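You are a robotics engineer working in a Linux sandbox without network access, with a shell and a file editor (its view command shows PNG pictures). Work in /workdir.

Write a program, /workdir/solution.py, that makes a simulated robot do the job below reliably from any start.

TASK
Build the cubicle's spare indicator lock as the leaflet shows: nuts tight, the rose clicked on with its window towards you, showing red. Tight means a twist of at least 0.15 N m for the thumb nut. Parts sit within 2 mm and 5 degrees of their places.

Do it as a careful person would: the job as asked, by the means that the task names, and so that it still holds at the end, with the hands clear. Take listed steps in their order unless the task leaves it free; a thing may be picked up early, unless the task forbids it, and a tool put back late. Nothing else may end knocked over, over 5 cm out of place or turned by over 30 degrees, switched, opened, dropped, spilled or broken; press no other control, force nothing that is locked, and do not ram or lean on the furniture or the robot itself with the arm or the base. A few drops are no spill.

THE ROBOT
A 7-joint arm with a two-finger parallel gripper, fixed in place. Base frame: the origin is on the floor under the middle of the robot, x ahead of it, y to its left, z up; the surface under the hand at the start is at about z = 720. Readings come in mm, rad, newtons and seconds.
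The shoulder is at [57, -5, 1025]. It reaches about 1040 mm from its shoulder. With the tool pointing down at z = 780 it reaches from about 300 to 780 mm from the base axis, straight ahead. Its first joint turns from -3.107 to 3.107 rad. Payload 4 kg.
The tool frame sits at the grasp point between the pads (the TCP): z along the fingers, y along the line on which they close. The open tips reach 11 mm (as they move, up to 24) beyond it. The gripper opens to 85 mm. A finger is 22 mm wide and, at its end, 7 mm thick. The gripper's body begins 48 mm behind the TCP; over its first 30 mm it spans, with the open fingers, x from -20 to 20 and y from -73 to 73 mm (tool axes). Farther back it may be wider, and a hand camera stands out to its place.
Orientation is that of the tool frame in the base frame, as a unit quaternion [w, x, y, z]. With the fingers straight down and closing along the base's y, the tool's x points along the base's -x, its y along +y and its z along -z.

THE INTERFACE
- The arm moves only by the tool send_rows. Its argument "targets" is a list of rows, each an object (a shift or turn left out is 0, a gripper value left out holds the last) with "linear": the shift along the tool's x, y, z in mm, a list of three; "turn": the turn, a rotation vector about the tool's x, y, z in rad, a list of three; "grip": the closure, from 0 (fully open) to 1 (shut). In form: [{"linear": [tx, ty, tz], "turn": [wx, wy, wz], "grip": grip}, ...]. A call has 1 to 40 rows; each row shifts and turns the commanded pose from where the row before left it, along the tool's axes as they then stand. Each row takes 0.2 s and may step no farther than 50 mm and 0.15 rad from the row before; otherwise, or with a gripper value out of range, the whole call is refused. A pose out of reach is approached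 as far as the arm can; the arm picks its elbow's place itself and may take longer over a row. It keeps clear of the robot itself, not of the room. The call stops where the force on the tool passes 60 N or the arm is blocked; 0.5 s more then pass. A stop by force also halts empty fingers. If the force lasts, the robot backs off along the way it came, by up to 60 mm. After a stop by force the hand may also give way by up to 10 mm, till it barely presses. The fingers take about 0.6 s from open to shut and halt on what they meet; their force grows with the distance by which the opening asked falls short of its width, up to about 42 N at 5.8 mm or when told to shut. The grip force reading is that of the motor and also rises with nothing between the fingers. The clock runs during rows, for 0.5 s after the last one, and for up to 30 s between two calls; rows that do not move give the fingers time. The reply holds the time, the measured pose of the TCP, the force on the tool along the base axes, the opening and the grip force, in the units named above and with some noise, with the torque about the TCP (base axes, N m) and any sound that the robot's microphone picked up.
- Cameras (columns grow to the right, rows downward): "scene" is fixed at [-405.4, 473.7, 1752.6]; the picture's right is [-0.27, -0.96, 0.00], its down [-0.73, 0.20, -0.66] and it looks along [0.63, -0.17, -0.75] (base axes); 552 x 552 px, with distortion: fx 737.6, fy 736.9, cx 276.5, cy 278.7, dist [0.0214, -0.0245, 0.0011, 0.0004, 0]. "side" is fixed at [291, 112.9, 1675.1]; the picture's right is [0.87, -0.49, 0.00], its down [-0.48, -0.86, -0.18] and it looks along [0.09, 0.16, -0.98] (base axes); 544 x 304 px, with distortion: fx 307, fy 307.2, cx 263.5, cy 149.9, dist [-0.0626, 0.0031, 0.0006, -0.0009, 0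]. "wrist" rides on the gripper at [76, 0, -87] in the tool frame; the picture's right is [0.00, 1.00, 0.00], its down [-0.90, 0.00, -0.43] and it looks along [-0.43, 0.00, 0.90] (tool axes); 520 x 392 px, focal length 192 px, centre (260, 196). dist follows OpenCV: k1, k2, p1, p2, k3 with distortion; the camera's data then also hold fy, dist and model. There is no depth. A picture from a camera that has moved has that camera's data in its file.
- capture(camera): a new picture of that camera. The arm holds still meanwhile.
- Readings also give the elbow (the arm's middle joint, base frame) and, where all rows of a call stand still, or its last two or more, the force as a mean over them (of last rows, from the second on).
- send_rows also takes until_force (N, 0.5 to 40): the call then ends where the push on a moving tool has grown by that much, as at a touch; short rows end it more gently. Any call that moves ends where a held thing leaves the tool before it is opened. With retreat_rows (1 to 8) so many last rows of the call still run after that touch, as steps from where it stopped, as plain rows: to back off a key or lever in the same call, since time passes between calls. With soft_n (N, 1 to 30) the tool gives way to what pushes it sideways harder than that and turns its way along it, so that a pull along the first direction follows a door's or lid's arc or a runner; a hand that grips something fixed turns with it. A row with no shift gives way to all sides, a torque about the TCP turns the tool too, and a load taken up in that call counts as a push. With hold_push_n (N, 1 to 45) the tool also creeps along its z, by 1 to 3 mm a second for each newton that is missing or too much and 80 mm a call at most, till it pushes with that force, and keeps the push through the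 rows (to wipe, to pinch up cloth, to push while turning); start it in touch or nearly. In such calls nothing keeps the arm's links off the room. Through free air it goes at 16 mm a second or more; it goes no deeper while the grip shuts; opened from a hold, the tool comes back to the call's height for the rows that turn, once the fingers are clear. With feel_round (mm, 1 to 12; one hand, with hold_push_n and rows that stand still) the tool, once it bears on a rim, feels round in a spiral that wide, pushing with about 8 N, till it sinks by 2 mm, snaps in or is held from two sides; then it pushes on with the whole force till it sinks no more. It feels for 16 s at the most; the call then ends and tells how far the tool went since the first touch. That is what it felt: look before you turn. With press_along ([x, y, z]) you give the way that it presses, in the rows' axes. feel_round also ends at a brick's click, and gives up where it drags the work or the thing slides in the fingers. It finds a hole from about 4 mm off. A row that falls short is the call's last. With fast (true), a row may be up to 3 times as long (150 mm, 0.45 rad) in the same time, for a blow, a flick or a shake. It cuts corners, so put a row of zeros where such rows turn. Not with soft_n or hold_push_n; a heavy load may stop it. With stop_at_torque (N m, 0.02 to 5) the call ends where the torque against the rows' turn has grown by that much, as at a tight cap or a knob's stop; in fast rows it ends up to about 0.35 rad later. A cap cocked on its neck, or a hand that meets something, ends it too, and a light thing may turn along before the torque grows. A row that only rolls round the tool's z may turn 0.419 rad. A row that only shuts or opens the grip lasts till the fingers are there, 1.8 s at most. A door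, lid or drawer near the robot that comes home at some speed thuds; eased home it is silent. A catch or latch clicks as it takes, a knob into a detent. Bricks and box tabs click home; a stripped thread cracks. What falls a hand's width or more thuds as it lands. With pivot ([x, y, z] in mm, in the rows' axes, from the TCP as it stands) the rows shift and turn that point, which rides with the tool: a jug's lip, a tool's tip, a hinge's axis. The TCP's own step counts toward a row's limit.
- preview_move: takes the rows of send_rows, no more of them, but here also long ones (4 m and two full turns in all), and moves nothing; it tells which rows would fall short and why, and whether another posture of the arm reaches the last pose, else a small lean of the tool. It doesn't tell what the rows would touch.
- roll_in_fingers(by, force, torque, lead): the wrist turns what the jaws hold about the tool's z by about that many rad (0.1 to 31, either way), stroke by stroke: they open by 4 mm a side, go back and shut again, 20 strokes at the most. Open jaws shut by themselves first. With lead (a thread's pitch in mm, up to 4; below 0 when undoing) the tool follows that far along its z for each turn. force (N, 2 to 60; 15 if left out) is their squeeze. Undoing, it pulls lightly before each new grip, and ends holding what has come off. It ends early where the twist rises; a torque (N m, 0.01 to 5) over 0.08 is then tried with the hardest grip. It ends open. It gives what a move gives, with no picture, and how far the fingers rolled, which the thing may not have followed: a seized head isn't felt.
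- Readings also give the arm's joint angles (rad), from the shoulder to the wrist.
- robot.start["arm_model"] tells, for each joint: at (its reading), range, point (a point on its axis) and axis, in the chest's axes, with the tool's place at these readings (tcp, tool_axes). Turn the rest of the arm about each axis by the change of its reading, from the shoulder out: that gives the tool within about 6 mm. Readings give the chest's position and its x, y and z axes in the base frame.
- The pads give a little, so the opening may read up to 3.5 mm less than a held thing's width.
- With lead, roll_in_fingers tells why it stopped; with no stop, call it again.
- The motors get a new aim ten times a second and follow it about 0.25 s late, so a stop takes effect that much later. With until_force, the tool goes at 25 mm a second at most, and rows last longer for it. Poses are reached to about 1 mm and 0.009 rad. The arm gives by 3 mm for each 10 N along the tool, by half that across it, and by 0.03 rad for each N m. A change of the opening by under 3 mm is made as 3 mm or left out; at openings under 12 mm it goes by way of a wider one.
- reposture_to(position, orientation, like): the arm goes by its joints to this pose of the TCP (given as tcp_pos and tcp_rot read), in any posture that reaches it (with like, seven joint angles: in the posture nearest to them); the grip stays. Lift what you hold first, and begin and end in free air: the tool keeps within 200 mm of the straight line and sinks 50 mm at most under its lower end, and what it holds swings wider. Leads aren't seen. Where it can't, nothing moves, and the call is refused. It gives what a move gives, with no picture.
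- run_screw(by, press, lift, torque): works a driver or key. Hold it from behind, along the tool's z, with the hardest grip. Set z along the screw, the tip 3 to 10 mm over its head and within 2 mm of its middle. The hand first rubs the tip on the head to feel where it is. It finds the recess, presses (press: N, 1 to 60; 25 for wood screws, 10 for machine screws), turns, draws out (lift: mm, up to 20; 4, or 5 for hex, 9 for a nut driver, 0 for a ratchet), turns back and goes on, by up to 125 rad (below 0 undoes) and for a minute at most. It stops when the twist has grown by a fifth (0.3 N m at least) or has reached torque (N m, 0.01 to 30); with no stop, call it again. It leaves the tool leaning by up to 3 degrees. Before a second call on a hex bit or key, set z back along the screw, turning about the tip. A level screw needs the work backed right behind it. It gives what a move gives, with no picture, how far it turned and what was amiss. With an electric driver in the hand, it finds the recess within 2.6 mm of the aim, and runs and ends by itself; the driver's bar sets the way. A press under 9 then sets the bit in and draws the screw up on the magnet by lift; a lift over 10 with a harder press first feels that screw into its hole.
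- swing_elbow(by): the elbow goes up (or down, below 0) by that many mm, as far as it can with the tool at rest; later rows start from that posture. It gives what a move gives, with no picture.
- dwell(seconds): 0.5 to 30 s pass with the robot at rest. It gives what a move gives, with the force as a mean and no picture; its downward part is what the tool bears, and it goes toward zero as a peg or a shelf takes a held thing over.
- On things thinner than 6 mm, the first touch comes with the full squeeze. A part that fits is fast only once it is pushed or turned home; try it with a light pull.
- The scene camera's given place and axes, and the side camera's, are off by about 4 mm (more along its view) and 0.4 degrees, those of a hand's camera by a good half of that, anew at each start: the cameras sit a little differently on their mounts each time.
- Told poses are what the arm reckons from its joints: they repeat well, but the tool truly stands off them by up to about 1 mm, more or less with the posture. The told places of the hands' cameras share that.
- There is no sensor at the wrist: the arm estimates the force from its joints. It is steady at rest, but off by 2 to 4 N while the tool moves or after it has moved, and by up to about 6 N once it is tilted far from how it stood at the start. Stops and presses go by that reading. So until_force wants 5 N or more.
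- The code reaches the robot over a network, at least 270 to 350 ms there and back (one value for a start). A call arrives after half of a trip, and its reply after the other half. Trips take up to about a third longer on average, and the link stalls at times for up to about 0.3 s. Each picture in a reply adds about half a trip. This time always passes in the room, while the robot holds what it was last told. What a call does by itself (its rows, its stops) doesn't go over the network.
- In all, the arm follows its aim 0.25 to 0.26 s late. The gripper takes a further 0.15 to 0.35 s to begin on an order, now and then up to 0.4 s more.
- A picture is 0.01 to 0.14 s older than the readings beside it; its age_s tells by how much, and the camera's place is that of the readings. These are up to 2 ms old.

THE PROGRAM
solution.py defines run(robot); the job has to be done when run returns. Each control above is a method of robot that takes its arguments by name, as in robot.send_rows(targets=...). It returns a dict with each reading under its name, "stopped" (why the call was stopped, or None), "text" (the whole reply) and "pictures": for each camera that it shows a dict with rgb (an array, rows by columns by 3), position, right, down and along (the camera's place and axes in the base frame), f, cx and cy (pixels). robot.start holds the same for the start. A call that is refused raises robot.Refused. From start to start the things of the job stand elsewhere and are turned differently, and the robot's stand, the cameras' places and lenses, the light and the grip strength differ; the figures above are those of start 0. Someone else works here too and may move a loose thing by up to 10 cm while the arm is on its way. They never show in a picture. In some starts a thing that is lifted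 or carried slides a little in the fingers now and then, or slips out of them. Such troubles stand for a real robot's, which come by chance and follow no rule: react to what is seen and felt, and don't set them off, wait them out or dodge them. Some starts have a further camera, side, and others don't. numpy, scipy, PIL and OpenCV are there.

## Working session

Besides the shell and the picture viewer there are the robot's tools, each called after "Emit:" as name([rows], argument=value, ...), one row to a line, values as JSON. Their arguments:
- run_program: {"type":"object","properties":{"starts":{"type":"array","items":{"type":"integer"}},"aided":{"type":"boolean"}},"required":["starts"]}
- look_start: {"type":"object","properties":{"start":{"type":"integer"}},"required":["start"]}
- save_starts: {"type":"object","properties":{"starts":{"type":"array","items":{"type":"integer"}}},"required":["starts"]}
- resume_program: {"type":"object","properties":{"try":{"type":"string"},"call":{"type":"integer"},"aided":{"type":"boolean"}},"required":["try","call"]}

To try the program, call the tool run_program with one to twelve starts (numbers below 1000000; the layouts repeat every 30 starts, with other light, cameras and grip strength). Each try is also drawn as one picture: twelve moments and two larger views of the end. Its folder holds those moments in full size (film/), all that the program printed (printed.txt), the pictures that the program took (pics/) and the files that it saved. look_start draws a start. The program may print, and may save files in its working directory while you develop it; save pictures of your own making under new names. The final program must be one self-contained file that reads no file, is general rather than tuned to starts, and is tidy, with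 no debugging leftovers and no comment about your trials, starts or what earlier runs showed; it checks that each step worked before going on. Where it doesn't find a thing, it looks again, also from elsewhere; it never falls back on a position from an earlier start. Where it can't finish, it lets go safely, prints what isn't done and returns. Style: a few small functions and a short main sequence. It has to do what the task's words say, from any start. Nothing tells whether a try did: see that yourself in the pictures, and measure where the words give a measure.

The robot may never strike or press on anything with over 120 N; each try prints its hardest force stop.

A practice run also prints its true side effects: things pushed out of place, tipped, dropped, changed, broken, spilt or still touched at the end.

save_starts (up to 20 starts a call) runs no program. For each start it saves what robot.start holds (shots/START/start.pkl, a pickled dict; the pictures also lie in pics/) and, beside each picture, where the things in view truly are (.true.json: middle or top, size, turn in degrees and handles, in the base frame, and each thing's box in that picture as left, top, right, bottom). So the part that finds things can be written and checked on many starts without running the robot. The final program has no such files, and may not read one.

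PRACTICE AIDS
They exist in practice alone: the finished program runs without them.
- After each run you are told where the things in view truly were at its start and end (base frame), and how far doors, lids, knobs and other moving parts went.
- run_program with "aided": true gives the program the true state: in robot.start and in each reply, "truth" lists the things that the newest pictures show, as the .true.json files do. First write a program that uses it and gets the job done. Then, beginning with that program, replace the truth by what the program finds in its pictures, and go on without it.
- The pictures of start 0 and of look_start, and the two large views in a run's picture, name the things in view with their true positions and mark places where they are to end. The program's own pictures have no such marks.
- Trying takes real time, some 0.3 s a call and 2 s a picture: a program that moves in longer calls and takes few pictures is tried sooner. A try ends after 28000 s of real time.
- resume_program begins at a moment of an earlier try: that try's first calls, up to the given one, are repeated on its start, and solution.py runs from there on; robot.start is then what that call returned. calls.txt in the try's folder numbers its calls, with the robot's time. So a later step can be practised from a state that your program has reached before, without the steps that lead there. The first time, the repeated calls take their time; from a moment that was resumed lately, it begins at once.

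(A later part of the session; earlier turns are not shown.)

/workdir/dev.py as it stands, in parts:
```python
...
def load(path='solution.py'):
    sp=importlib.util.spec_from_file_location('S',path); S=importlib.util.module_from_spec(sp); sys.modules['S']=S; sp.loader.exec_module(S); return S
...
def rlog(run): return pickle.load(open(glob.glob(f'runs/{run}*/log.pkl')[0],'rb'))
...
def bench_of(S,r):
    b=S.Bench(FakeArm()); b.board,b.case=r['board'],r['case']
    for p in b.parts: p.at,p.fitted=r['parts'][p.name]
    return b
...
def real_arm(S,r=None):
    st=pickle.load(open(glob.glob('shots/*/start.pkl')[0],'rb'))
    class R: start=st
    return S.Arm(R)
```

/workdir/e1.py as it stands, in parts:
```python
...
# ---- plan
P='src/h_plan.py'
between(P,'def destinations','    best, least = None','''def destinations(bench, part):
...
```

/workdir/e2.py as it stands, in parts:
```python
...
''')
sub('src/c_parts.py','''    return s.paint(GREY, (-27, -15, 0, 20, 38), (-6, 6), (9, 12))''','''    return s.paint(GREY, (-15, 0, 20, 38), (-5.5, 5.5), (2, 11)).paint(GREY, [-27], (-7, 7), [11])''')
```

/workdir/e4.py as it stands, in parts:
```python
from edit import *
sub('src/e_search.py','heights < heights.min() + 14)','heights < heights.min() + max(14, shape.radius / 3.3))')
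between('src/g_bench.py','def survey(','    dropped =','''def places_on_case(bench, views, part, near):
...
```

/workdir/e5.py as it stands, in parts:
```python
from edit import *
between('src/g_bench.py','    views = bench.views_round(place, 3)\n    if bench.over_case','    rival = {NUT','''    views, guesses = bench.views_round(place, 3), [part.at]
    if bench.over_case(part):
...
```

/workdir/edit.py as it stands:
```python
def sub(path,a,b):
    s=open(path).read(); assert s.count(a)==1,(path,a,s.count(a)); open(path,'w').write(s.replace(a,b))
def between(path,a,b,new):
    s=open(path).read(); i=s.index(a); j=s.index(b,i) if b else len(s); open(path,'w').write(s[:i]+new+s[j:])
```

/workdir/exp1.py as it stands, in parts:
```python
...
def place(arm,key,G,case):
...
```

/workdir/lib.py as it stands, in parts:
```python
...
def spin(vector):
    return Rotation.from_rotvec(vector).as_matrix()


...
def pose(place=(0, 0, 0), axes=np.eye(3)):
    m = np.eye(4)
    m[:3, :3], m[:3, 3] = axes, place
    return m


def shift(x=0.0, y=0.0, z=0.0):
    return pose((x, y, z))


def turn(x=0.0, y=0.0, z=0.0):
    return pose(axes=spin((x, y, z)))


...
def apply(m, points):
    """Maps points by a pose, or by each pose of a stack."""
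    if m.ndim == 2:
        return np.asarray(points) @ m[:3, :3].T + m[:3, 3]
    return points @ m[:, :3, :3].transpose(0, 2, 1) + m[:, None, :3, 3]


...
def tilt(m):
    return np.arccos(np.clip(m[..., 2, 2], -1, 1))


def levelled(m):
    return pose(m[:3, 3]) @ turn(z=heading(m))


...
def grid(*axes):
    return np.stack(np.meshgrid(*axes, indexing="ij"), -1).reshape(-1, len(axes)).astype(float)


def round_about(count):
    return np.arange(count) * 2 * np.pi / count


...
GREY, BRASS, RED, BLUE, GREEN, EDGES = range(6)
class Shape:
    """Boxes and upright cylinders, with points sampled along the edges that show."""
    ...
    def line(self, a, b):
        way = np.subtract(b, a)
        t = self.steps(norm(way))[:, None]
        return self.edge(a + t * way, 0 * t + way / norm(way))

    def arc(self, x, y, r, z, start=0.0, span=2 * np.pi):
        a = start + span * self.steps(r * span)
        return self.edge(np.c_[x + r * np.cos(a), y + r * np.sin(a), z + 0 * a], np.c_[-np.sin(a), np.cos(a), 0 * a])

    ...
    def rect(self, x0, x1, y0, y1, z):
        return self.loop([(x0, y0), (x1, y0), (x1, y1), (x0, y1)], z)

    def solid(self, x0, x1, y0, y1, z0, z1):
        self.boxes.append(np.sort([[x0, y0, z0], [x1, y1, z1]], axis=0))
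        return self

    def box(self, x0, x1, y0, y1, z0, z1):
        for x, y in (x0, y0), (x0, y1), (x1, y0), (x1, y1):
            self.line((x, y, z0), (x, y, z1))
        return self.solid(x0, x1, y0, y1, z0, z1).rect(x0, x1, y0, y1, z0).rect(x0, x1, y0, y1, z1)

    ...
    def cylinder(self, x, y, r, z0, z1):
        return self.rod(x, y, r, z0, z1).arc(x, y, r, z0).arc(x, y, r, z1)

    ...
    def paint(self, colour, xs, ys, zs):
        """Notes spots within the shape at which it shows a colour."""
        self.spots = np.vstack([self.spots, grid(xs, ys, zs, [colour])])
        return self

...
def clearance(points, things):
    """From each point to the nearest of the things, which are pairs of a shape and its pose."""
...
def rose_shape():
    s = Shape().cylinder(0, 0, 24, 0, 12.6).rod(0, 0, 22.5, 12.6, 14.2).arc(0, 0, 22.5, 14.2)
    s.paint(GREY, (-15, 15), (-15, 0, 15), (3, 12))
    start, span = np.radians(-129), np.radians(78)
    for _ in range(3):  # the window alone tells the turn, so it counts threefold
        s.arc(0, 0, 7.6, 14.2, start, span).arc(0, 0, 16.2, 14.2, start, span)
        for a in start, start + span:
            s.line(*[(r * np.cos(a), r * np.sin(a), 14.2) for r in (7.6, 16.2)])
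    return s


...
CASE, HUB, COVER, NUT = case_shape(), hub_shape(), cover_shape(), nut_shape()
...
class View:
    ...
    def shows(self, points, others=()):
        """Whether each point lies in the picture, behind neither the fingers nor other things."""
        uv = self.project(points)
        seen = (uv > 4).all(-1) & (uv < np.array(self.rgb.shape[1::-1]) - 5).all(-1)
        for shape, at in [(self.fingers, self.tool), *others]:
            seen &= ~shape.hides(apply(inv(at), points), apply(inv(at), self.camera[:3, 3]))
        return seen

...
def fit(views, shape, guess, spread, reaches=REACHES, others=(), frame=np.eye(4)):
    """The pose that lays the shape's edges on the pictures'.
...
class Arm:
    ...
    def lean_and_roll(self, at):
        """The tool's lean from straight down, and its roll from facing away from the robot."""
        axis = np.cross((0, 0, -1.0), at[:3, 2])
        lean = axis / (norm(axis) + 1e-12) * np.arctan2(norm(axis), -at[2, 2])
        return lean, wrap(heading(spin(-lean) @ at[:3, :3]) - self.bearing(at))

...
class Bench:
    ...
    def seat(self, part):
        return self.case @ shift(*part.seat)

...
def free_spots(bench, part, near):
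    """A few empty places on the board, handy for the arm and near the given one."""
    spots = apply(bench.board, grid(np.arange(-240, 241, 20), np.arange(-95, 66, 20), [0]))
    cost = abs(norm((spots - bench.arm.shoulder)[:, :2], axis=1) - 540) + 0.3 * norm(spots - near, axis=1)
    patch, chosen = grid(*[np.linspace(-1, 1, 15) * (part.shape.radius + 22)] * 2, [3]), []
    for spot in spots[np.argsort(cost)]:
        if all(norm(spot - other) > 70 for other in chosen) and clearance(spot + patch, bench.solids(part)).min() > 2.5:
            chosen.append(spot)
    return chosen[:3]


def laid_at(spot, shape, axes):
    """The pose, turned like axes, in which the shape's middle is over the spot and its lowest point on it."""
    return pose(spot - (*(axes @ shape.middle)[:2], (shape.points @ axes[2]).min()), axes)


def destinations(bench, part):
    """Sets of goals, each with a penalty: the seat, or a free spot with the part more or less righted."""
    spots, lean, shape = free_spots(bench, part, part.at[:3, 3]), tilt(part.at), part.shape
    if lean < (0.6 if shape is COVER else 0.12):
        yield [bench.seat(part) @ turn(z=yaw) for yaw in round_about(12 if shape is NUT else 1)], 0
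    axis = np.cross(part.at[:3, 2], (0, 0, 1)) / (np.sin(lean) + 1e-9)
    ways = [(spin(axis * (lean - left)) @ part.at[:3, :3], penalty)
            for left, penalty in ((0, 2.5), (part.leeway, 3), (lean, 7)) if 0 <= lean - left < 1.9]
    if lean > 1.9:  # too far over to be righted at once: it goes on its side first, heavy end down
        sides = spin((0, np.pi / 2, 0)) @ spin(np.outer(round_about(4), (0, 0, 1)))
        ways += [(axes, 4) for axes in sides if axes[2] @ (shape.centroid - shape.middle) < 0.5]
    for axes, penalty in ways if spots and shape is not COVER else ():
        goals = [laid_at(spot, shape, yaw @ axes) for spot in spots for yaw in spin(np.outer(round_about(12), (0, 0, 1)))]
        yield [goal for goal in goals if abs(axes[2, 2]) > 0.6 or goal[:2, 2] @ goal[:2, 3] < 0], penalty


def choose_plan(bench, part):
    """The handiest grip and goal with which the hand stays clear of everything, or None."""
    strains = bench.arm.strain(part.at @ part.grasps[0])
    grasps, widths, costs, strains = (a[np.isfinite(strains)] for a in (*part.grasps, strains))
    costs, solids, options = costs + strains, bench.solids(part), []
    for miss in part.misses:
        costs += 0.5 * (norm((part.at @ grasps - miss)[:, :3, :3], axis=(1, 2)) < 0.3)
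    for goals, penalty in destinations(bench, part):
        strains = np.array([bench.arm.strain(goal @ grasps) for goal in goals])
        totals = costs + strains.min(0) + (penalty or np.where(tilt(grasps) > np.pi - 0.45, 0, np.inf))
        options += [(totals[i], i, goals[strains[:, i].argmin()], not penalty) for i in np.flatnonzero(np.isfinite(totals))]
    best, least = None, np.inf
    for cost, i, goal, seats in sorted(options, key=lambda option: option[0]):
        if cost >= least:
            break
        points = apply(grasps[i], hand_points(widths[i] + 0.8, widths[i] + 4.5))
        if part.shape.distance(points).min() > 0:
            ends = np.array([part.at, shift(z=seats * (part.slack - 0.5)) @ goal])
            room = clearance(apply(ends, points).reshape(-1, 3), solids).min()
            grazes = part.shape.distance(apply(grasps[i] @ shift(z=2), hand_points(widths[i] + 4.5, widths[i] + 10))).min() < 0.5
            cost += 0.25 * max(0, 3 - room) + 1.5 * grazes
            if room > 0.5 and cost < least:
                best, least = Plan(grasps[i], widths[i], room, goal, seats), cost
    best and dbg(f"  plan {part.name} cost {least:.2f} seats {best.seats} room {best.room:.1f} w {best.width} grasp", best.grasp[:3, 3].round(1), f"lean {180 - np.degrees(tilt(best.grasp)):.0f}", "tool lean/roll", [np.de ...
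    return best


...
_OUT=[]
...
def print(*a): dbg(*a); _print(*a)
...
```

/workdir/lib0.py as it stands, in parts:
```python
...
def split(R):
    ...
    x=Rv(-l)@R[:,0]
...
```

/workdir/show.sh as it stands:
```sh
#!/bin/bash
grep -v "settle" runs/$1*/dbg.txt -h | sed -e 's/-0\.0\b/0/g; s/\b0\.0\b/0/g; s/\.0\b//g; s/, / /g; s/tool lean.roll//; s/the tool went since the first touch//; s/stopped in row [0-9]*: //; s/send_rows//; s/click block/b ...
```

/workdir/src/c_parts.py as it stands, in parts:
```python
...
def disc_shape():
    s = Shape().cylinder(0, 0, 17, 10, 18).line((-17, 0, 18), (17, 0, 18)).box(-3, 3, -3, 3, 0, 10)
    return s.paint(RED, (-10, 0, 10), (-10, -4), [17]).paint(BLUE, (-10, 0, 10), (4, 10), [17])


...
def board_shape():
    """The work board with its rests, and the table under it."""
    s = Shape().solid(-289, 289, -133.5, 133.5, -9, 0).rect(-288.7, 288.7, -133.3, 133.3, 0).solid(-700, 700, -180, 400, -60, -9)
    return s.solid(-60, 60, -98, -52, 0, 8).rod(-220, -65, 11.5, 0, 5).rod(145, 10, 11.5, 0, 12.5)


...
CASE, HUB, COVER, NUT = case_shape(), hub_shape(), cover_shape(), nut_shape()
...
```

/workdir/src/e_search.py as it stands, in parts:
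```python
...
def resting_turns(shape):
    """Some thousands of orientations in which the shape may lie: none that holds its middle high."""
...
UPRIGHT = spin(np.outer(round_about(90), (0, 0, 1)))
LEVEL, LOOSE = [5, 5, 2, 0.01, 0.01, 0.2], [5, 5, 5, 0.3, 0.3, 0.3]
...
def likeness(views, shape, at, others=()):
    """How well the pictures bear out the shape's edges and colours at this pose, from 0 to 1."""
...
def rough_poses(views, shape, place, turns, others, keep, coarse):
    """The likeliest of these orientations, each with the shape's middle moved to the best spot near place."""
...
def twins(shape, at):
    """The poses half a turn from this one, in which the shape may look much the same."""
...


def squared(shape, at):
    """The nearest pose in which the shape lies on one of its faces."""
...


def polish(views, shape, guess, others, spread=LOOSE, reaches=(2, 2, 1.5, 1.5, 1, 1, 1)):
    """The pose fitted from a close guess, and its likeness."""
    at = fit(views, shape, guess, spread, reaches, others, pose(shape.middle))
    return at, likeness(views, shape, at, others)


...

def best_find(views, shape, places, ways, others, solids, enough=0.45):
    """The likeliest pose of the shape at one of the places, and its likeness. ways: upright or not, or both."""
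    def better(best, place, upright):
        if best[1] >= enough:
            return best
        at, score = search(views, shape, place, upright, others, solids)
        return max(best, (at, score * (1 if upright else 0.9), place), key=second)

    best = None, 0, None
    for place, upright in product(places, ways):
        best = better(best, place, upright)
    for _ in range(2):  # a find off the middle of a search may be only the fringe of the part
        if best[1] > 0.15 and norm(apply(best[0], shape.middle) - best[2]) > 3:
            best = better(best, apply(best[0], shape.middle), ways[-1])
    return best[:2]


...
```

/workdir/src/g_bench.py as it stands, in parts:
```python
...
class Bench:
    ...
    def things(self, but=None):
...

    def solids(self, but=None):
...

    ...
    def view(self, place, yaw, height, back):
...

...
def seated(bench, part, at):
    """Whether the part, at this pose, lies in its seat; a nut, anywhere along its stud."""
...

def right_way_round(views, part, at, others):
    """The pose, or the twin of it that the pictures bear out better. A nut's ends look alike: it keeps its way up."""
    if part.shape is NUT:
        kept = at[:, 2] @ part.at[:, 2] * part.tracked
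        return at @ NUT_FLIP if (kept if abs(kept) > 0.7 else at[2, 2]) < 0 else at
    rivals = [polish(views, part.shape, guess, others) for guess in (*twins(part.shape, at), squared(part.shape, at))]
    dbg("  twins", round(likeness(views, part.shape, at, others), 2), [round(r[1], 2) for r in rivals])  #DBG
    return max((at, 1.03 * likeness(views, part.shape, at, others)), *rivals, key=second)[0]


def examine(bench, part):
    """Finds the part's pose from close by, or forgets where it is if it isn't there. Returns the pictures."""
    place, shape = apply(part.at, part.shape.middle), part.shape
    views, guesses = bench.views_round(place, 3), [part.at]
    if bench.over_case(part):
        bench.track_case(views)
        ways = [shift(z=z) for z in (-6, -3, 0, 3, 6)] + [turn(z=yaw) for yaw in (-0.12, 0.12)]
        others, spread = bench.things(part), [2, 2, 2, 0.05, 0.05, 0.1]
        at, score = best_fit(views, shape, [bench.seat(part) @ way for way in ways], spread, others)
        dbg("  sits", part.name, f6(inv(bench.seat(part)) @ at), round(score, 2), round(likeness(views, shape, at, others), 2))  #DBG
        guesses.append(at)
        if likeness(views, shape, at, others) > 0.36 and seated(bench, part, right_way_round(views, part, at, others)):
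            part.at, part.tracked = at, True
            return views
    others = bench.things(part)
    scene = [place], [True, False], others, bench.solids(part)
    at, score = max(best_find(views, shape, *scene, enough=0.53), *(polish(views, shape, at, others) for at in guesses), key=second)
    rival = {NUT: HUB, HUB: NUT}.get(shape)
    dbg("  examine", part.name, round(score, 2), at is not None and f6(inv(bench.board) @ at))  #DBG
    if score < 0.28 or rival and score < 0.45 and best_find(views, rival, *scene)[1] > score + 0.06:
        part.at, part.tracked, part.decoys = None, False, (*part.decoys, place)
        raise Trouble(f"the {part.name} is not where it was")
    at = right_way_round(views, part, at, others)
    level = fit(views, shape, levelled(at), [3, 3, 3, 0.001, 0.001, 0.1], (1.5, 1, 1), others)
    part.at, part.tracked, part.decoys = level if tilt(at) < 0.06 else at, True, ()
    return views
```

```bash
cd /workdir && cat dev.py tail.py exp5.py t46.py edit.py; cat sh2.sh; ls runs
```

```text
import pickle, sys, importlib.util
import numpy as np, cv2
from crops import grid
def load(path='solution.py'):
    sp=importlib.util.spec_from_file_location('S',path); S=importlib.util.module_from_spec(sp); sys.modules['S']=S; sp.loader.exec_module(S); return S
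def f6(m):
    from scipy.spatial.transform import Rotation
    return np.r_[m[:3,3].round(2),np.degrees(Rotation.from_matrix(m[:3,:3]).as_rotvec()).round(2)].tolist()
def bright(im): return (255*(im/max(50,np.percentile(im,99.5))).clip(0,1)**.65).astype(np.uint8)
def overlay(v,shape,M,size=380,pad=8,others=(),label=''):
    near,uv,n,seen=(a[0] for a in v.outline(shape,M[None],others))
    if not seen.any(): return np.zeros((10,10,3),np.uint8)
    uv,n=uv[seen],n[seen]; d,w=v.nearest_edges(uv,n,1)
    lo=(uv.min(0)-pad).astype(int).clip(0); hi=(uv.max(0)+pad).astype(int)
    im=bright(v.rgb[lo[1]:hi[1],lo[0]:hi[0],::-1]); s=size/max(im.shape[:2])
    im=cv2.resize(im,None,fx=s,fy=s,interpolation=cv2.INTER_CUBIC)
    for q,dd,ww in zip(uv,d,w): cv2.circle(im,tuple((((q-lo+.5)*s-.5)*16).astype(int)),16,(0,255,0) if abs(dd)<.7 and ww>.3 else (0,0,255),-1,cv2.LINE_AA,4)
    cv2.putText(im,label,(3,14),0,.45,(0,255,255),1)
    return im
import glob
def logs(pat='runs/01[01]_start*/log.pkl'):
    for f in sorted(glob.glob(pat),key=lambda f:int(f.split('start')[1].split('/')[0])):
        yield int(f.split('start')[1].split('/')[0]),pickle.load(open(f,'rb'))
OFF={'click block':(-3,0,-6.5),'crank hub':(-6,0,-9.5),'sliding latch bar':(0,0,-7),'cover plate':(0,0,-2.5),'thumb nut':(0,0,-6),'red and blue indicator disc':(0,0,-9),'window rose':(0,0,-7)}
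def board_of(S,log):
    cp=[t for t in log[0]['truth'] if t['name']=='cover plate'][0]
    return S.pose([*cp['centre'][:2],729])@S.turn(z=np.radians(cp['yaw']))@S.shift(y=75)
def rlog(run): return pickle.load(open(glob.glob(f'runs/{run}*/log.pkl')[0],'rb'))
def view_of(S,r): return S.View(r['pic'],r['mount'],r['reading']['finger_gap'])
def true_of(r,word): return [(t['centre'],t['yaw'],t['tilt']) for t in r['truth'] or [] if word in t['name']]
class FakeArm: pass
def bench_of(S,r):
    b=S.Bench(FakeArm()); b.board,b.case=r['board'],r['case']
    for p in b.parts: p.at,p.fitted=r['parts'][p.name]
    return b
def truth_for(e,b,S):
    p=[p for p in b.parts if p.name==e['name']][0]; w=e['name'].split()[-1]
    ts=[t for r in e['recs'] for t in r['truth'] or [] if w in t['name']]
    if not ts: return p,None
    c=S.apply(p.at,p.shape.middle); return p,min(ts,key=lambda t:np.linalg.norm(c-t['centre']))
def real_arm(S,r=None):
    st=pickle.load(open(glob.glob('shots/*/start.pkl')[0],'rb'))
    class R: start=st
    return S.Arm(R)
import pickle, sys as _sys, time as _time
LOG=[]; CALLS=[]
def f6(m):
    t=twist_of(m); return np.r_[t[:3].round(1),np.degrees(t[3:]).round(1)].tolist()
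_OUT=[]
def dbg(*a): _OUT.append(' '.join(map(str,a)))
_print=print
def print(*a): dbg(*a); _print(*a)
def true_held(b,v):
    tr=LOG[-1]['truth']
    if not tr: return ''
    w=b.load.name.split()[-1]; off={'block':(-3,0,-6.5),'hub':(-6,0,-9.5),'bar':(0,0,-7),'cover':(0,0,-2.5),'nut':(0,0,-6),'disc':(0,0,-9),'rose':(0,0,-7)}[w]
    ts=[t for t in tr if w in t['name']]
    if not ts: return 'unseen'
    at=v.tool@inv(b.grasp); c=apply(at,-np.array(off)); t=min(ts,key=lambda t:norm(c-t['centre']))
    return f"true {((t['centre']-c-(b.bias if hasattr(b,'bias') else 0))@v.tool[:3,:3]).round(1).tolist()} T{t['tilt']}"
class Spy:
    def __init__(s,r): s.r=r; s.start=r.start; s.n=0; s.Refused=r.Refused; s.last=r.start
    def __getattr__(s,k):
        def f(**kw):
            r=getattr(s.r,k)(**kw); s.n+=1
            if k=='capture':
                fr=_sys._getframe(1); names=[]
                while fr and len(names)<5: names.append(fr.f_code.co_name); fr=fr.f_back
                b=BENCH[0]
                LOG.append(dict(n=s.n,tag=names,pic=r['pictures'][kw['camera']],reading={k:x for k,x in s.last.items() if k not in('pictures','truth')},truth=r.get('truth'),mount=b.arm.mount,board=b.board,case=b.case,load=b.load and b.load.name,grasp=b.grasp,parts={p.name:(p.at,p.fitted) for p in b.parts}))
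            else:
                s.last=r; CALLS.append((s.n,k,{a:x for a,x in kw.items() if a!='targets'},len(kw.get('targets',())),{a:x for a,x in r.items() if a not in('pictures','truth','text')}))
                odd=[l for l in r['text'].split('\n') if 'heard' in l or 'out of reach' in l]
                st=r.get('stopped')
                if odd or st and 'as much as was asked' not in st and 'twist at' not in st: dbg('   !call',s.n,k,r.get('time'),r.get('tcp_pos'),r.get('finger_gap'),(st or '').split('; the commanded')[0][:170],odd)
            return r
        return f
BENCH=[None]
_init=Bench.__init__
def _i(self,arm): _init(self,arm); BENCH[0]=self
Bench.__init__=_i
_run=run
def run(robot):
    t=_time.time(); c=_time.process_time()
    try: _run(Spy(robot))
    finally:
        open('dbg.txt','w').write('\n'.join(_OUT)+'\n'); pickle.dump(LOG,open('log.pkl','wb')); pickle.dump(CALLS,open('calls.pkl','wb')); print('real',round(_time.time()-t),'cpu',round(_time.process_time()-c),'pics',len(LOG))
_id=identify
def identify(b,views):
    tr=LOG and LOG[-1]['truth']
    if tr and not hasattr(b,'bias'):
        t=[t for t in tr if 'case' in t['name']]
        if t: b.bias=t[0]['centre']-apply(b.case,(0,0,21)); dbg('bias',b.bias.round(1))
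    _id(b,views)
_dest=destinations
def overturn(bench,part):
    spots,lean,shape=free_spots(bench,part,part.at[:3,3]),tilt(part.at),part.shape
    if lean<1.2: ways=[a for a in spin((0,np.pi/2,0))@spin(np.outer(round_about(4),(0,0,1))) if a[2]@(shape.centroid-shape.middle)<0.5]
    else: ways=[DOWN[:3,:3]]
    for axes in ways:
        goals=[laid_at(spot,shape,yaw@axes) for spot in spots for yaw in spin(np.outer(round_about(12),(0,0,1)))]
        yield [g for g in goals if lean>=1.2 or g[:2,2]@g[:2,3]>0],4
def _true(part):
    w=part.name.split()[-1]; ts=[t for r in LOG[-3:] for t in r['truth'] or [] if w in t['name']]
    c=apply(part.at,part.shape.middle); t=min(ts,key=lambda t:norm(c-t['centre'])); dbg('  TRUE',part.name,t['tilt'],'seen',round(np.degrees(tilt(part.at))),(c-t['centre']).round(1))
def _look(bench,part):
    if part.at is None: survey(bench,part)
    bench.arm.open_to(85); examine(bench,part); _true(part)
def down(bench,part):
    global destinations
    _look(bench,part)
    if tilt(part.at)>2.8: return True
    destinations=overturn
    try: handle(bench,part)
    finally: destinations=_dest
def up(bench,part):
    _look(bench,part)
    if tilt(part.at)<0.12: return True
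    handle(bench,part)
def _run(robot):
    bench=Bench(Arm(robot)); persist(2,find_things,bench)
    ps=[bench.parts[i] for i in WHICH]
    ps=[p for p in ps if persist(4,down,bench,p)]
    dbg('#### flipped',[p.name for p in ps])
    for p in ps:
        if p.shape is not NUT: p.at=None
    for p in ps: dbg('#### righted',p.name,persist(5,up,bench,p))
WHICH=[0,1,2,4,6,7]
from dev import *
S=load('solution.py'); L=rlog('022_start37'); r=[r for r in L if r['n']>=250][0]
b=bench_of(S,r); b.arm=real_arm(S); print(b.arm.shoulder)
for i in 4,1,2:
    p=b.parts[i]; out=p.at[:2,3]-b.arm.shoulder[:2]; print(p.name,'r',np.linalg.norm(out).round(),'top az',np.degrees(S.wrap(np.arctan2(p.at[1,2],p.at[0,2])-np.arctan2(out[1],out[0]))).round(),'spots',len(S.free_spots(b,p,p.at[:3,3])))
    g,w,c=p.grasps; st=b.arm.strain(p.at@g); ok=np.isfinite(st); print('  feasible picks',ok.sum(),'leans',np.unique(np.degrees(np.pi-S.tilt(g[ok])).round()))
    for goals,pen in S.overturn(b,p):
        if not goals: continue
        s2=np.array([b.arm.strain(x@g[ok]) for x in goals]).min(0); f=np.flatnonzero(np.isfinite(s2)); print('  both',len(f))
        rooms=[]
        for k in f[:: max(1,len(f)//150)]:
            pts=S.apply(g[ok][k],S.hand_points(w[ok][k]+.8,w[ok][k]+4.5)); rooms.append((p.shape.distance(pts).min(),S.clearance(S.apply(p.at,pts),b.solids(p)).min()))
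        if rooms: rooms=np.array(rooms); print('  own ok',(rooms[:,0]>0).mean().round(2),'pick room',np.sort(rooms[rooms[:,0]>0,1])[-3:].round(1))
def sub(path,a,b):
    s=open(path).read(); assert s.count(a)==1,(path,a,s.count(a)); open(path,'w').write(s.replace(a,b))
def between(path,a,b,new):
    s=open(path).read(); i=s.index(a); j=s.index(b,i) if b else len(s); open(path,'w').write(s[:i]+new+s[j:])
#!/bin/bash
./show.sh $1 | sed 's/np.float64//g' | grep -v "^  case\|resync\|    at \|eased\|pregrasp\|^==\|twins\|^board\|rough case\|^mount\|^bias" | cut -c1-${2:-140}
003_start3
004_start10
005_start10
006_start6
007_start23
008_start23
009_start23
010_start20
010_start3
011_start0
011_start1
011_start11
011_start12
011_start17
011_start19
011_start2
011_start24
011_start26
011_start4
011_start6
011_start8
012_start35
013_start33
013_start52
014_start33
015_start31
015_start32
015_start36
015_start47
015_start50
015_start82
017_start32
017_start38
017_start41
017_start49
017_start50
017_start54
017_start56
017_start60
017_start63
017_start82
018_start38
018_start60
019_start32
020_start32
021_start100
021_start103
021_start104
021_start105
021_start106
021_start108
021_start111
021_start115
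021_start118
021_start119
021_start91
021_start97
022_start32
022_start37
```

```bash
cd /workdir && export OMP_NUM_THREADS=1 OPENBLAS_NUM_THREADS=1 && ./sh2.sh 022 170 | head -150; time python t46.py
```

```text
   !call 1  5.5 [494.7 281.7 1009] 85.2  ['out of reach approached as far as the arm can: row 18 (row 18: joint 1 at its end (1 is at the shoulder); short by 22 mm and 0.
  find disc 1 0.71 [7.7 -138.5 -8.8 0.1 0.3 98.6]
  find left nut 1 0.69 [219.9 -7.1 -0.6 -0.6 0.3 177]
  find right nut 1 0.63 [66.9 -18.4 -0.4 0 0.1 137]
  find hub 1 0.52 [-100.4 -111.5 -1.7 -0.2 0.1 -158.1]
  find rose 1 0.18 [275.8 -130.8 -9.2 0.4 0.2 33]
  find bar 1 0.5 [-148.3 -50.2 -0.7 0 1.8 177.6]
  find block 1 0.49 [-207 -96.7 0.2 0.1 -0.1 94]
  find rose 2 0.49 [273.3 -126.1 -1.4 18.7 5.4 31.6]
  examine block 0.01 [-213 -111.4 10.1 68.6 47.6 96]
Trouble: the block is not where it was.
  find block 1 0.55 [-261.1 -87 0.3 0.5 0.3 91]
  examine block 0.63 [-260.7 -87.2 0.4 -0.8 -0.5 91.6]
  TRUE block 0 seen 0 [-1.9  0.1 -0.1]
  plan block cost 6.58 seats False room 3 w 17.3 grasp [  2.7 -13.5  26.6] lean 50  [[50 74] [40 -58]]
  gripped 17.7 26.3 [-0.4 -1.1 0.4 -0.2 -0.2 0.1]
  lowered [0.4 -4.7 0.1 -0.1 0 -0.1] [0 1.7 -0.6] True
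  examine block 0.52 [-245.6 3.8 15.3 -85.4 34.4 -34.9]
  TRUE block 90 seen 90 [-1.3  0.2 -0.6]
Trouble: there is no way to grip the block.
  examine block 0.53 [-245.7 4.1 15.2 -84.9 35.1 -35.6]
  TRUE block 90 seen 90 [-1.2  0.3 -0.6]
Trouble: there is no way to grip the block.
  examine hub 0.54 [-100.5 -110.7 0.4 0.2 -1.7 -159.5]
  TRUE hub 0 seen 0 [-1.   0.8  0.1]
  plan hub cost 6.27 seats False room 1.9 w 15.6 grasp [18.4  0.  27. ] lean 41  [[41 108] [49 -113]]
  gripped 16 25.6 [-0.3 0.1 -0.8 -0.1 -0.3 0]
   !call 127  366.4 [529.4 232.4 788.4] 16  ['out of reach approached as far as the arm can: row 20 (row 20: joint 6 7 at its end (1 is at the shoulder); short by 10 mm a
Trouble: the move ended early: out of reach.
  lowered [3.6 0.6 1.4 0.3 0 0.2] [-1.4 2.8 -1.5] True
  examine hub 0.4 [138.7 -65.3 9.7 -91 -37.8 47.2]
  TRUE hub 96 seen 95 [-1.4  0.8 -0.8]
Trouble: there is no way to grip the hub.
  examine hub 0.45 [138.5 -65.4 9.7 -92.3 -36.9 48.5]
  TRUE hub 96 seen 95 [-1.6  0.8 -1. ]
Trouble: there is no way to grip the hub.
  examine hub 0.45 [138.6 -65.3 9.8 -92.6 -38.6 47.6]
  TRUE hub 96 seen 96 [-1.5  0.8 -1. ]
Trouble: there is no way to grip the hub.
  examine bar 0.46 [-148.9 -49.5 0.2 0.8 1 176.8]
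  TRUE bar 0 seen 0 [-1.7  0.7 -1. ]
  find disc 1 0.53 [-110.4 -98.9 0.1 -0.8 0.2 -11.8]
  find left nut 1 0.52 [118.4 -131.4 0.2 0.4 0.2 121]
  find right nut 1 0.63 [158.6 -34.6 -0.1 0 -0.1 97]
  find hub 1 0.39 [-112.6 63 0.3 -0.3 -0.1 112.2]
  find rose 1 0.47 [240.4 -128.6 -0.5 0 0.3 91.7]
  find bar 1 0.41 [-167.2 -19.9 0.4 0.4 0.6 -93.9]
  find block 1 0.52 [-241 -11.8 1.1 0 0.1 -43.7]
  find hub 2 0.39 [-112.6 63 0.3 -0.3 -0.1 112.2]
  examine block 0.52 [-241.4 -11.8 0.2 -0.3 0.5 -43.5]
  TRUE block 0 seen 0 [ 1.   0.8 -0.4]
  plan block cost 6.61 seats False room 2.9 w 17.3 grasp [  2.7 -13.5  26.6] lean 50  [[50 127] [40 98]]
  gripped 17.6 25.6 [-1.5 -0.3 0 0.1 0.2 0.3]
  lowered [0.1 -4.5 0.2 -0.1 0.2 0.2] [0.3 0.8 0] True
  examine block 0.46 [-246.4 6.1 15.6 -75.6 58.3 -59.3]
  TRUE block 90 seen 90 [ 1.1  0.1 -0.3]
Trouble: there is no way to grip the block.
  examine block 0.49 [-246.3 6 15.6 -76.1 57.8 -58.3]
  TRUE block 90 seen 90 [ 1.2  0.1 -0.4]
Trouble: there is no way to grip the block.
  examine block 0.49 [-246.5 6 15.9 -76 58.3 -59.4]
  TRUE block 90 seen 90 [ 0.9  0.1 -0.1]
Trouble: there is no way to grip the block.
  examine hub 0.46 [-113.5 63 0.4 0.5 0.4 112.1]
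  TRUE hub 0 seen 0 [ 1.5  0.3 -0. ]
  plan hub cost 7.20 seats False room 0.8 w 15.6 grasp [-5.4 20.1 26.8] lean 41  [[41 128] [51 109]]
  gripped 15.7 25.5 [0.4 -0.6 0 -0.1 -0.1 -0.2]
  lowered [0.7 4.5 0.4 0 0 0] [-0.8 1 -1.1] True
  examine hub 0.35 [-207.2 40.8 9.3 54 82.5 75.2]
  TRUE hub 96 seen 89 [ 1.5  0.8 -0.4]
Trouble: there is no way to grip the hub.
  examine hub 0.39 [-207.4 41 9.1 55.1 83 75.7]
  TRUE hub 96 seen 90 [ 1.4  1.1 -0.6]
Trouble: there is no way to grip the hub.
  examine hub 0.37 [-207.3 41 9.1 53 81.9 75.1]
  TRUE hub 96 seen 88 [ 1.4  1.  -0.5]
Trouble: there is no way to grip the hub.
  examine bar 0.45 [-166.9 -20 0.1 0.4 -0.1 -94.5]
  TRUE bar 0 seen 0 [ 1.8  0.2 -1.3]
Trouble: there is no way to grip the bar.
  examine bar 0.45 [-166.9 -20.2 0.1 0.6 -0.5 -94.5]
  TRUE bar 0 seen 0 [ 1.7  0.1 -1.3]
Trouble: there is no way to grip the bar.
  examine bar 0.42 [-166.7 -20 -0.2 1 -0.7 -94.5]
  TRUE bar 0 seen 0 [ 1.9  0.1 -1.6]
Trouble: there is no way to grip the bar.
  examine bar 0.49 [-166.9 -20.1 0 0.3 0 -94.5]
  TRUE bar 0 seen 0 [ 1.7  0.1 -1.4]
Trouble: there is no way to grip the bar.
  examine left nut 0.63 [118.3 -132.2 0.7 -2.9 4.5 120.9]
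  TRUE left nut 0 seen 4 [ 1.4  0.4 -0.3]
  plan left nut cost 7.07 seats False room 1 w 20 grasp [-20.1   5.4  18.2] lean 41  [[37 -135] [51 -116]]
  gripped 19.9 25.8 [-0.1 -2.8 -1.7 0.5 0.2 0]
  lowered [-5.1 0.1 0.5 -0.3 0.3 -0.2] [0.5 -3.6 1.8] True
  examine left nut 0.47 [123.1 -98 9.7 -103.1 38.5 103.4]
  TRUE left nut 90 seen 90 [ 1.3  0.8 -1.2]
Trouble: there is no way to grip the left nut.
  examine left nut 0.49 [123.3 -98.3 10.2 -104.3 38.2 103.3]
  TRUE left nut 90 seen 90 [ 1.2  0.5 -0.8]
Trouble: there is no way to grip the left nut.
  examine left nut 0.48 [123.1 -98.2 10.5 -103.7 38.6 103]
  TRUE left nut 90 seen 90 [ 1.2  0.7 -0.6]
Trouble: there is no way to grip the left nut.
  examine disc 0.58 [-110.2 -99 0.2 -0.5 0.1 -11.8]
  TRUE disc 0 seen 0 [ 1.1  0.2 -0.8]
  plan disc cost 6.11 seats False room 2.8 w 34 grasp [16.  -4.3 26.3] lean 50  [[50 69] [42 71]]
  gripped 33.6 26 [-0.5 -0.5 -0.1 0.1 -0.1 0.3]
  lowered [4.7 0.5 -0.1 -0.1 0 0.1] [0.2 -3.3 0.6] True
  examine disc 0.35 [248.4 -38.4 16.8 -43 -80.9 -28.1]
  TRUE disc 90 seen 90 [ 1.8  0.6 -1.2]
  plan disc cost 7.81 seats False room 0.7 w 34 grasp [10.9 -2.9 -7. ] lean 130  [[41 -99] [50 -57]]
  gripped 33.6 26.1 [-0.5 -0.2 0.5 0 0 0.1]
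  lowered [0.2 -0.4 -4.6 0 0.1 0.1] [0.1 -2.2 0.8] True
  examine disc 0.56 [239.2 -35.1 -9.4 -0.2 0 -16.7]
  TRUE disc 180 seen 0 [  1.3   0.3 -10.4]
Trouble: there is no way to grip the disc.
  examine disc 0.49 [239.8 -34.8 -8.6 0.4 -0.9 -17.9]
  TRUE disc 180 seen 0 [ 1.7  0.2 -9.7]
Trouble: there is no way to grip the disc.
  examine rose 0.5 [240.7 -128.4 0.1 0.5 -0.5 92.7]
  TRUE rose 0 seen 0 [ 1.3  1.2 -0.8]
  plan rose cost 6.08 seats False room 2.9 w 48 grasp [ 0.   5.9 25.9] lean 41  [[41 -50] [49 77]]
  gripped 47.6 25.9 [-0.2 0.2 0.7 -0.1 0.2 0]
  lowered [-0.4 4.3 0.1 0.4 -0.1 -0.2] [0.6 -3.4 1] True
  examine rose 0.07 [192.2 -90 26.9 -113.8 -63.7 -33.3]
Trouble: the rose is not where it was.
  find left nut 1 0.29 [-197.1 43 2.2 0 0 101]
  find hub 1 0.24 [-195.9 42.4 0.3 0 -0.2 105.4]
  find rose 1 0.33 [175.6 -74 3.3 0.2 0 15.1]
  find left nut 2 0.38 [123.3 -98.1 10.1 -103.8 37.5 104.6]
  find hub 2 0.37 [-206.5 40.8 9.6 56.5 87.6 69.7]
  examine rose 0.36 [175.8 -74.4 14.8 159.8 79.6 -0.6]
  TRUE rose 180 seen 178 [ 1.3  0.7 -0.3]
#### flipped ['rose']
  find rose 1 0.34 [174.9 -74.5 2.5 -0.6 0 13.9]
  examine rose 0.3 [175.4 -74.5 14.6 167.1 62.5 -1.4]
  TRUE rose 180 seen 178 [ 1.2  0.6 -0.3]
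  plan rose cost 6.60 seats False room 2.8 w 48 grasp [ -0.    5.9 -11.9] lean 139  [[40 -109] [49 -103]]
Trouble: the rose is no longer where it was.
  examine rose 0.54 [175.4 -74.6 14.6 167.7 62.7 -1.7]
  TRUE rose 180 seen 179 [ 1.2  0.7 -0.3]
  plan rose cost 6.63 seats False room 2.7 w 48 grasp [ -0.    5.9 -11.9] lean 139  [[41 -109] [49 -103]]
  gripped 47.9 25.9 [0.4 0.6 0.8 -0.1 -0.4 0]
  lowered [0.3 4.8 -0.6 -0.2 -0.1 0.2] [0.6 -2.6 2.2] True
  examine rose 0.08 [203.9 -106.1 19.5 -149.9 1.3 36.6]
Trouble: the rose is not where it was.
  find left nut 1 0.26 [118.3 -95.5 -1.1 -0.1 0 93]
  find rose 1 0.1 [-253.7 -155.2 3.1 0 -1 172.1]
  find left nut 2 0.37 [123 -98.4 9.5 -31.2 -86.2 -31.1]
  find rose 2 0.13 [-123.8 -139.9 16.9 -53.7 133.7 68.9]
[6.0000e+01 1.0000e-01 1.0248e+03]
left nut r 585.0 top az 76.0 spots 3
  feasible picks 4012 leans [ 41.  50.  65.  80.  85.  95. 100. 115. 130. 139.]
  both 720
  own ok 1.0 pick room [4.8 5.6 6.1]
crank hub r 663.0 top az -80.0 spots 3
  feasible picks 3600 leans [ 41.  50.  65.  80.  85.  95. 100. 115. 130. 139.]
  both 630
  own ok 0.0 pick room []
latch bar r 599.0 top az 155.0 spots 0
  feasible picks 884 leans [ 0.  8. 15. 23. 32. 41. 50.]
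real	0m4.578s
user	0m4.328s
sys	0m0.241s
```

```bash
cd /workdir && cp -r src src_022 && python - <<'E'
from edit import *
sub('src/c_parts.py','s = Shape().solid(-289, 289, -133.5, 133.5, -9, 0).rect(-288.7, 288.7, -133.3, 133.3, 0).solid(-700, 700, -180, 400, -60, -9)\n    return s.solid(-60, 60, -98, -52, 0, 8)',
 's = Shape().solid(-289, 289, -133.5, 133.5, -60, 0).rect(-288.7, 288.7, -133.3, 133.3, 0)\n    s.solid(-700, 700, -180, 400, -60, -9)\n    return s.solid(-60, 60, -98, -52, 0, 8)')
sub('src/c_parts.py','''    s = Shape().cylinder(0, 0, 17, 10, 18).line((-17, 0, 18), (17, 0, 18)).box(-3, 3, -3, 3, 0, 10)
    return s.paint(RED, (-10, 0, 10), (-10, -4), [17]).paint(BLUE, (-10, 0, 10), (4, 10), [17])''',
'''    s = Shape().cylinder(0, 0, 17, 10, 18).box(-3, 3, -3, 3, 0, 10)
    s.line((-17, 0, 18), (17, 0, 18)).line((-17, 0, 10), (17, 0, 10))
    return s.paint(RED, (-10, 0, 10), (-10, -4), [17]).paint(BLUE, (-10, 0, 10), (4, 10), [17])''')
between('src/e_search.py','def polish','def best_find','''def polish(views, shape, guess, others, solids, spread=LOOSE, reaches=(2, 2, 1.5, 1.5, 1, 1, 1)):
    """The pose fitted from a close guess, and its likeness: none if it floats over the solids or sinks in the first."""
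    at = fit(views, shape, guess, spread, reaches, others, pose(shape.middle))
    points = apply(at, shape.points)
    rests = not solids or clearance(points, solids).min() < 4.5 and clearance(points, solids[:1]).min() > -4.5
    return at, rests * likeness(views, shape, at, others)


def search(views, shape, place, upright, others, solids):
    """The best pose with the shape's middle near place, and its likeness."""
    views = sorted((view for view in views if view.shows(place[None]).all()),
                   key=lambda view: norm(view.camera[:3, 3] - place))[:4]
    if not views:
        return None, 0
    turns, spread, keep = (UPRIGHT, LEVEL, 3) if upright else (resting_turns(shape), LOOSE, 14)
    coarse = 1 if upright or shape.radius < 24 else 2

    def judged(guess, *reaches):
        at, score = polish(views, shape, guess, others, solids, spread, *reaches)
        return at, score * (0.85 if tilt(at) > 2.2 and shape is not NUT else 1)

    rough = rough_poses(views, shape, place, turns, others, keep, coarse)
    best, _ = max((judged(at, (4, 4)[:2 * coarse - 2] + (3, 2, 1.5, 1, 1)) for at in rough), key=second)
    return max(map(judged, [best, *twins(shape, best)[:2 if upright else 6]]), key=second)


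''')
sub('src/g_bench.py','def right_way_round(views, part, at, others):','def right_way_round(bench, views, part, at):')
sub('src/g_bench.py','''    rivals = [polish(views, part.shape, guess, others) for guess in (*twins(part.shape, at), squared(part.shape, at))]
''','''    others, guesses = bench.things(part), (*twins(part.shape, at), squared(part.shape, at))
    rivals = [polish(views, part.shape, guess, others, bench.solids(part)) for guess in guesses]
''')
sub('src/g_bench.py','seated(bench, part, right_way_round(views, part, at, others))','seated(bench, part, right_way_round(bench, views, part, at))')
sub('src/g_bench.py','''    others = bench.things(part)
    scene = [place], [True, False], others, bench.solids(part)
    at, score = max(best_find(views, shape, *scene, enough=0.53), *(polish(views, shape, at, others) for at in guesses), key=second)
''','''    others, solids = bench.things(part), bench.solids(part)
    scene = [place], [True, False], others, solids
    finds = [polish(views, shape, guess, others, solids) for guess in guesses]
    at, score = max(best_find(views, shape, *scene, enough=0.53), *finds, key=second)
''')
sub('src/g_bench.py','at = right_way_round(views, part, at, others)','at = right_way_round(bench, views, part, at)')
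E
cat t40.py cmp.py; cat fault.py f1.py
```

```text
"""offline examine on the logged triples: args: word[,word] [run substring]"""
from dev import *
import time,resource
S=load('lib.py'); E=pickle.load(open(sys.argv[3] if len(sys.argv)>3 else 'ex.pkl','rb'))
E=[e for e in E if any(w in e['name'] for w in sys.argv[1].split(',')) and any(k in f"{e['run']}:{e['n']}:" for k in sys.argv[2].split(','))]
for e in E:
    b=bench_of(S,e['recs'][0]); p,t=truth_for(e,b,S); views=[view_of(S,r) for r in e['recs']]
    b.views_round=lambda *a:views; S._OUT.clear(); t0=time.time()
    try: S.examine(b,p); res=f"tilt {np.degrees(S.tilt(p.at)):.0f} seated {S.seated(b,p,p.at)} d {np.round(S.apart(p.at,e['after']),2).tolist() if e['after'] is not None else None}"
    except S.Trouble as x: res=str(x)
    print(e['run'],e['n'],e['name'],'T',t and t['tilt'],'|',res,'|',' '.join(l.split('[')[0] if 'exam' in l else l for l in S._OUT if 'twins' in l or 'examine' in l).replace('np.float64',''),f'{time.time()-t0:.0f}s')
print('maxrss',resource.getrusage(0).ru_maxrss//1024)
import sys,re
for l in sys.stdin:
    m=re.search(r'(\S+) (\d+) (.*) T (\S+) \| (.*?) \|(.*)',l)
    if not m: print(l.strip()); continue
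    tw=re.findall(r'twins ([\d.]+) \[(.*?)\]',m[6]); r=[(float(a),max(map(float,re.findall(r'[\d.]+',b)[:-1]))) for a,b in tw]
    print(m[1][2:].replace('start',''),m[2],m[3].split()[-1],'T'+m[4],m[5].replace('seated ','').replace('False','-').replace('True','S'),*[f'{a}/{b}' for a,b in r],l.split()[-1],end=' ; ')
import random as _random
_travel=Bench.travel
FAULT=dict(left={})
def _tr(b,target,descend=True):
    if b.load and _sys._getframe(1).f_code.co_name=='insert':
        rng=FAULT.setdefault('rng',_random.Random(int(abs(b.arm.robot.start['tcp_pos'][0])*100)+SEED))
        n=FAULT['left'].get(b.load.name,0); FAULT['left'][b.load.name]=n+1
        if n==0 and rng.random()<PROB.get(b.load.name.split()[-1],PROB['*']):
            arm=b.arm; go=arm.go; t=rng.uniform(*SPAN)
            def part_way(up,_,over,*rest,step):
                del arm.go
                p=arm.path(up,over,4); mid=p[int(t*(len(p)-1))]
                arm.go(up,up,mid,step=step); dbg('  DROP',b.load.name,round(t,2),f6(inv(b.board)@arm.tool@inv(b.grasp)))
                arm.open_to(arm.gap+25); arm.open_to(0); raise Trouble('dropped on purpose')
            arm.go=part_way
    _travel(b,target,descend)
Bench.travel=_tr
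SEED=1; PROB={'*':0.55,'cover':1.0}; SPAN=(0.0,1.0)
```

```bash
cd /workdir && python - <<'E'
from edit import *
sub('src/c_parts.py','s.paint(RED, (-10, 0, 10), (-10, -4), [17]).paint(BLUE, (-10, 0, 10), (4, 10), [17])','s.paint(RED, (-10, 0, 10), (-10, -5), [15]).paint(BLUE, (-10, 0, 10), (5, 10), [15])')
sub('src/c_parts.py','''    s.paint(GREY, (-15, 15), (-15, 0, 15), (3, 12))
''','''    s.arc(0, 0, 21, 0).paint(GREY, (-15, 15), (-15, 0, 15), (3, 12))
''')
sub('src/h_plan.py','''    patch, chosen = grid(*[np.linspace(-1, 1, 15) * (part.shape.radius + 22)] * 2, [3]), []
''','''    patch, chosen = grid(*[np.arange(-72, 73, 6)] * 2, [3]), []
    patch = patch[norm(patch, axis=1) < 28 + 0.7 * part.shape.radius]
''')
between('src/h_plan.py','    axis = np.cross','def choose_plan','''    axis = np.cross(part.at[:3, 2], (0, 0, 1)) / (np.sin(lean) + 1e-9)
    ways = [(spin(axis * (lean - left)) @ part.at[:3, :3], penalty)
            for left, penalty in ((0, 2.5), (part.leeway, 3), (lean, 7)) if 0 <= lean - left < 1.9]
    if lean > 1.9:  # too far over to be righted at once: it goes on its side first, heavy end down
        sides = [turn(y=np.pi / 2 + short) @ turn(z=yaw) for short in (0, 0.3) for yaw in round_about(4)]
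        ways += [(side[:3, :3], tilt(side) + 2.5) for side in sides if side[2, :3] @ (shape.centroid - shape.middle) < 0.5]
    for axes, penalty in ways if spots and shape is not COVER else ():
        goals = [laid_at(spot, shape, yaw @ axes) for spot in spots for yaw in spin(np.outer(round_about(12), (0, 0, 1)))]
        yield [goal for goal in goals if abs(axes[2, 2]) > 0.6 or goal[:2, 2] @ goal[:2, 3] < 0], penalty


''')
E
cat > t47.py <<'E'
"""planner on synthetic overturned states"""
from dev import *
import time
S=load('lib.py')
for run in sys.argv[1].split(','):
  L=rlog(run); r=[r for r in L if 'examine' in r['tag']][0]
  for i in map(int,sys.argv[2].split(',')):
    for where in 'own','case':
      b=bench_of(S,r); b.arm=real_arm(S); p=b.parts[i]
      for q in b.parts[:i]: q.at,q.fitted=b.seat(q),True
      if where=='case':
          if p.shape is not S.NUT: continue
          p.at=b.seat(p)@S.shift(z=-5.2)@S.NUT_FLIP
      else:
          spot=np.r_[S.apply(p.at,p.shape.middle)[:2],b.board[2,3]]; p.at=S.laid_at(spot,p.shape,(S.levelled(p.at)@S.DOWN)[:3,:3])
      out=[]
      for step in range(3):
          t=time.time(); S._OUT.clear(); pl=S.choose_plan(b,p)
          if not pl: out.append('NONE'); break
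          out.append(f"{S._OUT[0].split('cost')[1][:5]} rm {pl.room:.1f} -> {np.degrees(S.tilt(pl.goal)):.0f} {S._OUT[0].split('lean/roll')[1]} {time.time()-t:.0f}s")
          if pl.seats: break
          g=S.squared(p.shape,pl.goal); p.at=S.laid_at(np.r_[S.apply(g,p.shape.middle)[:2],b.board[2,3]],p.shape,g[:3,:3])
      print(run,p.name,where,' | '.join(out))
E
./mk.sh lib.py tail.py; export OMP_NUM_THREADS=1 OPENBLAS_NUM_THREADS=1; python t47.py 017_start38,017_start41 0,1,2,4,5,6,7
```

```text
017_start38 click block own  7.18 rm 1.4 -> 107  [[23.0, 114.0], [50.0, 105.0]] 3s |  5.29 rm 1.0 -> 17  [[49.0, 102.0], [24.0, 104.0]] 2s |  0.49 rm 1.0 -> 0  [[0.0, -77.0], [0.0, -84.0]] 1s
017_start38 crank hub own  7.24 rm 3.3 -> 107  [[23.0, 135.0], [50.0, 105.0]] 8s |  4.79 rm 1.7 -> 0  [[49.0, 101.0], [41.0, 104.0]] 1s |  0.00 rm 5.0 -> 0  [[0.0, -77.0], [0.0, -82.0]] 1s
017_start38 latch bar own  6.24 rm 4.2 -> 107  [[23.0, -149.0], [50.0, 114.0]] 1s |  4.30 rm 28.4 -> 37  [[49.0, -70.0], [4.0, -77.0]] 0s |  0.16 rm 2.8 -> 0  [[3.0, -77.0], [0.0, 104.0]] 1s
017_start38 left nut own  7.19 rm 1.3 -> 107  [[50.0, -38.0], [23.0, -60.0]] 30s |  4.59 rm 4.0 -> 29  [[49.0, -63.0], [12.0, -61.0]] 2s |  0.05 rm 3.5 -> 0  [[1.0, -62.0], [0.0, -86.0]] 1s
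017_start38 left nut case  6.92 rm 0.8 -> 107  [[23.0, 107.0], [51.0, -86.0]] 50s |  4.59 rm 2.8 -> 29  [[49.0, 85.0], [12.0, 81.0]] 2s |  0.05 rm 3.5 -> 0  [[1.0, -98.0], [0.0, -86.0]] 1s
017_start38 right nut own  6.28 rm 4.0 -> 107  [[23.0, -97.0], [50.0, 102.0]] 2s |  4.59 rm 4.0 -> 29  [[49.0, -81.0], [12.0, -78.0]] 2s |  0.05 rm 3.4 -> 0  [[1.0, 116.0], [0.0, -120.0]] 1s
017_start38 right nut case  7.03 rm 1.6 -> 107  [[23.0, 104.0], [50.0, 115.0]] 57s |  4.59 rm 4.0 -> 29  [[49.0, -68.0], [12.0, -66.0]] 3s |  0.05 rm 3.3 -> 0  [[1.0, 39.0], [0.0, -120.0]] 1s
017_start38 disc own  6.87 rm 1.1 -> 107  [[23.0, -40.0], [50.0, 105.0]] 21s |  4.30 rm 4.1 -> 0  [[49.0, 101.0], [41.0, 104.0]] 0s |  0.00 rm 6.0 -> 0  [[0.0, 103.0], [0.0, -82.0]] 1s
017_start38 rose own  6.40 rm 3.4 -> 107  [[23.0, 65.0], [50.0, 99.0]] 5s |  4.37 rm 10.5 -> 29  [[49.0, -85.0], [12.0, -83.0]] 1s |  0.05 rm 4.4 -> 0  [[1.0, 97.0], [0.0, -82.0]] 1s
017_start41 click block own  7.14 rm 1.8 -> 107  [[32.0, -13.0], [41.0, 95.0]] 2s |  5.29 rm 1.0 -> 17  [[49.0, -88.0], [24.0, -85.0]] 3s |  0.49 rm 1.0 -> 0  [[0.0, -87.0], [0.0, -94.0]] 1sTraceback (most recent call last):
  File "/workdir/t47.py", line 15, in <module>
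    spot=np.r_[S.apply(p.at,p.shape.middle)[:2],b.board[2,3]]; p.at=S.laid_at(spot,p.shape,(S.levelled(p.at)@S.DOWN)[:3,:3])
               ~~~~~~~^^^^^^^^^^^^^^^^^^^^^
  File "/workdir/lib.py", line 57, in apply
    if m.ndim == 2:
       ^^^^^^
AttributeError: 'NoneType' object has no attribute 'ndim'
```

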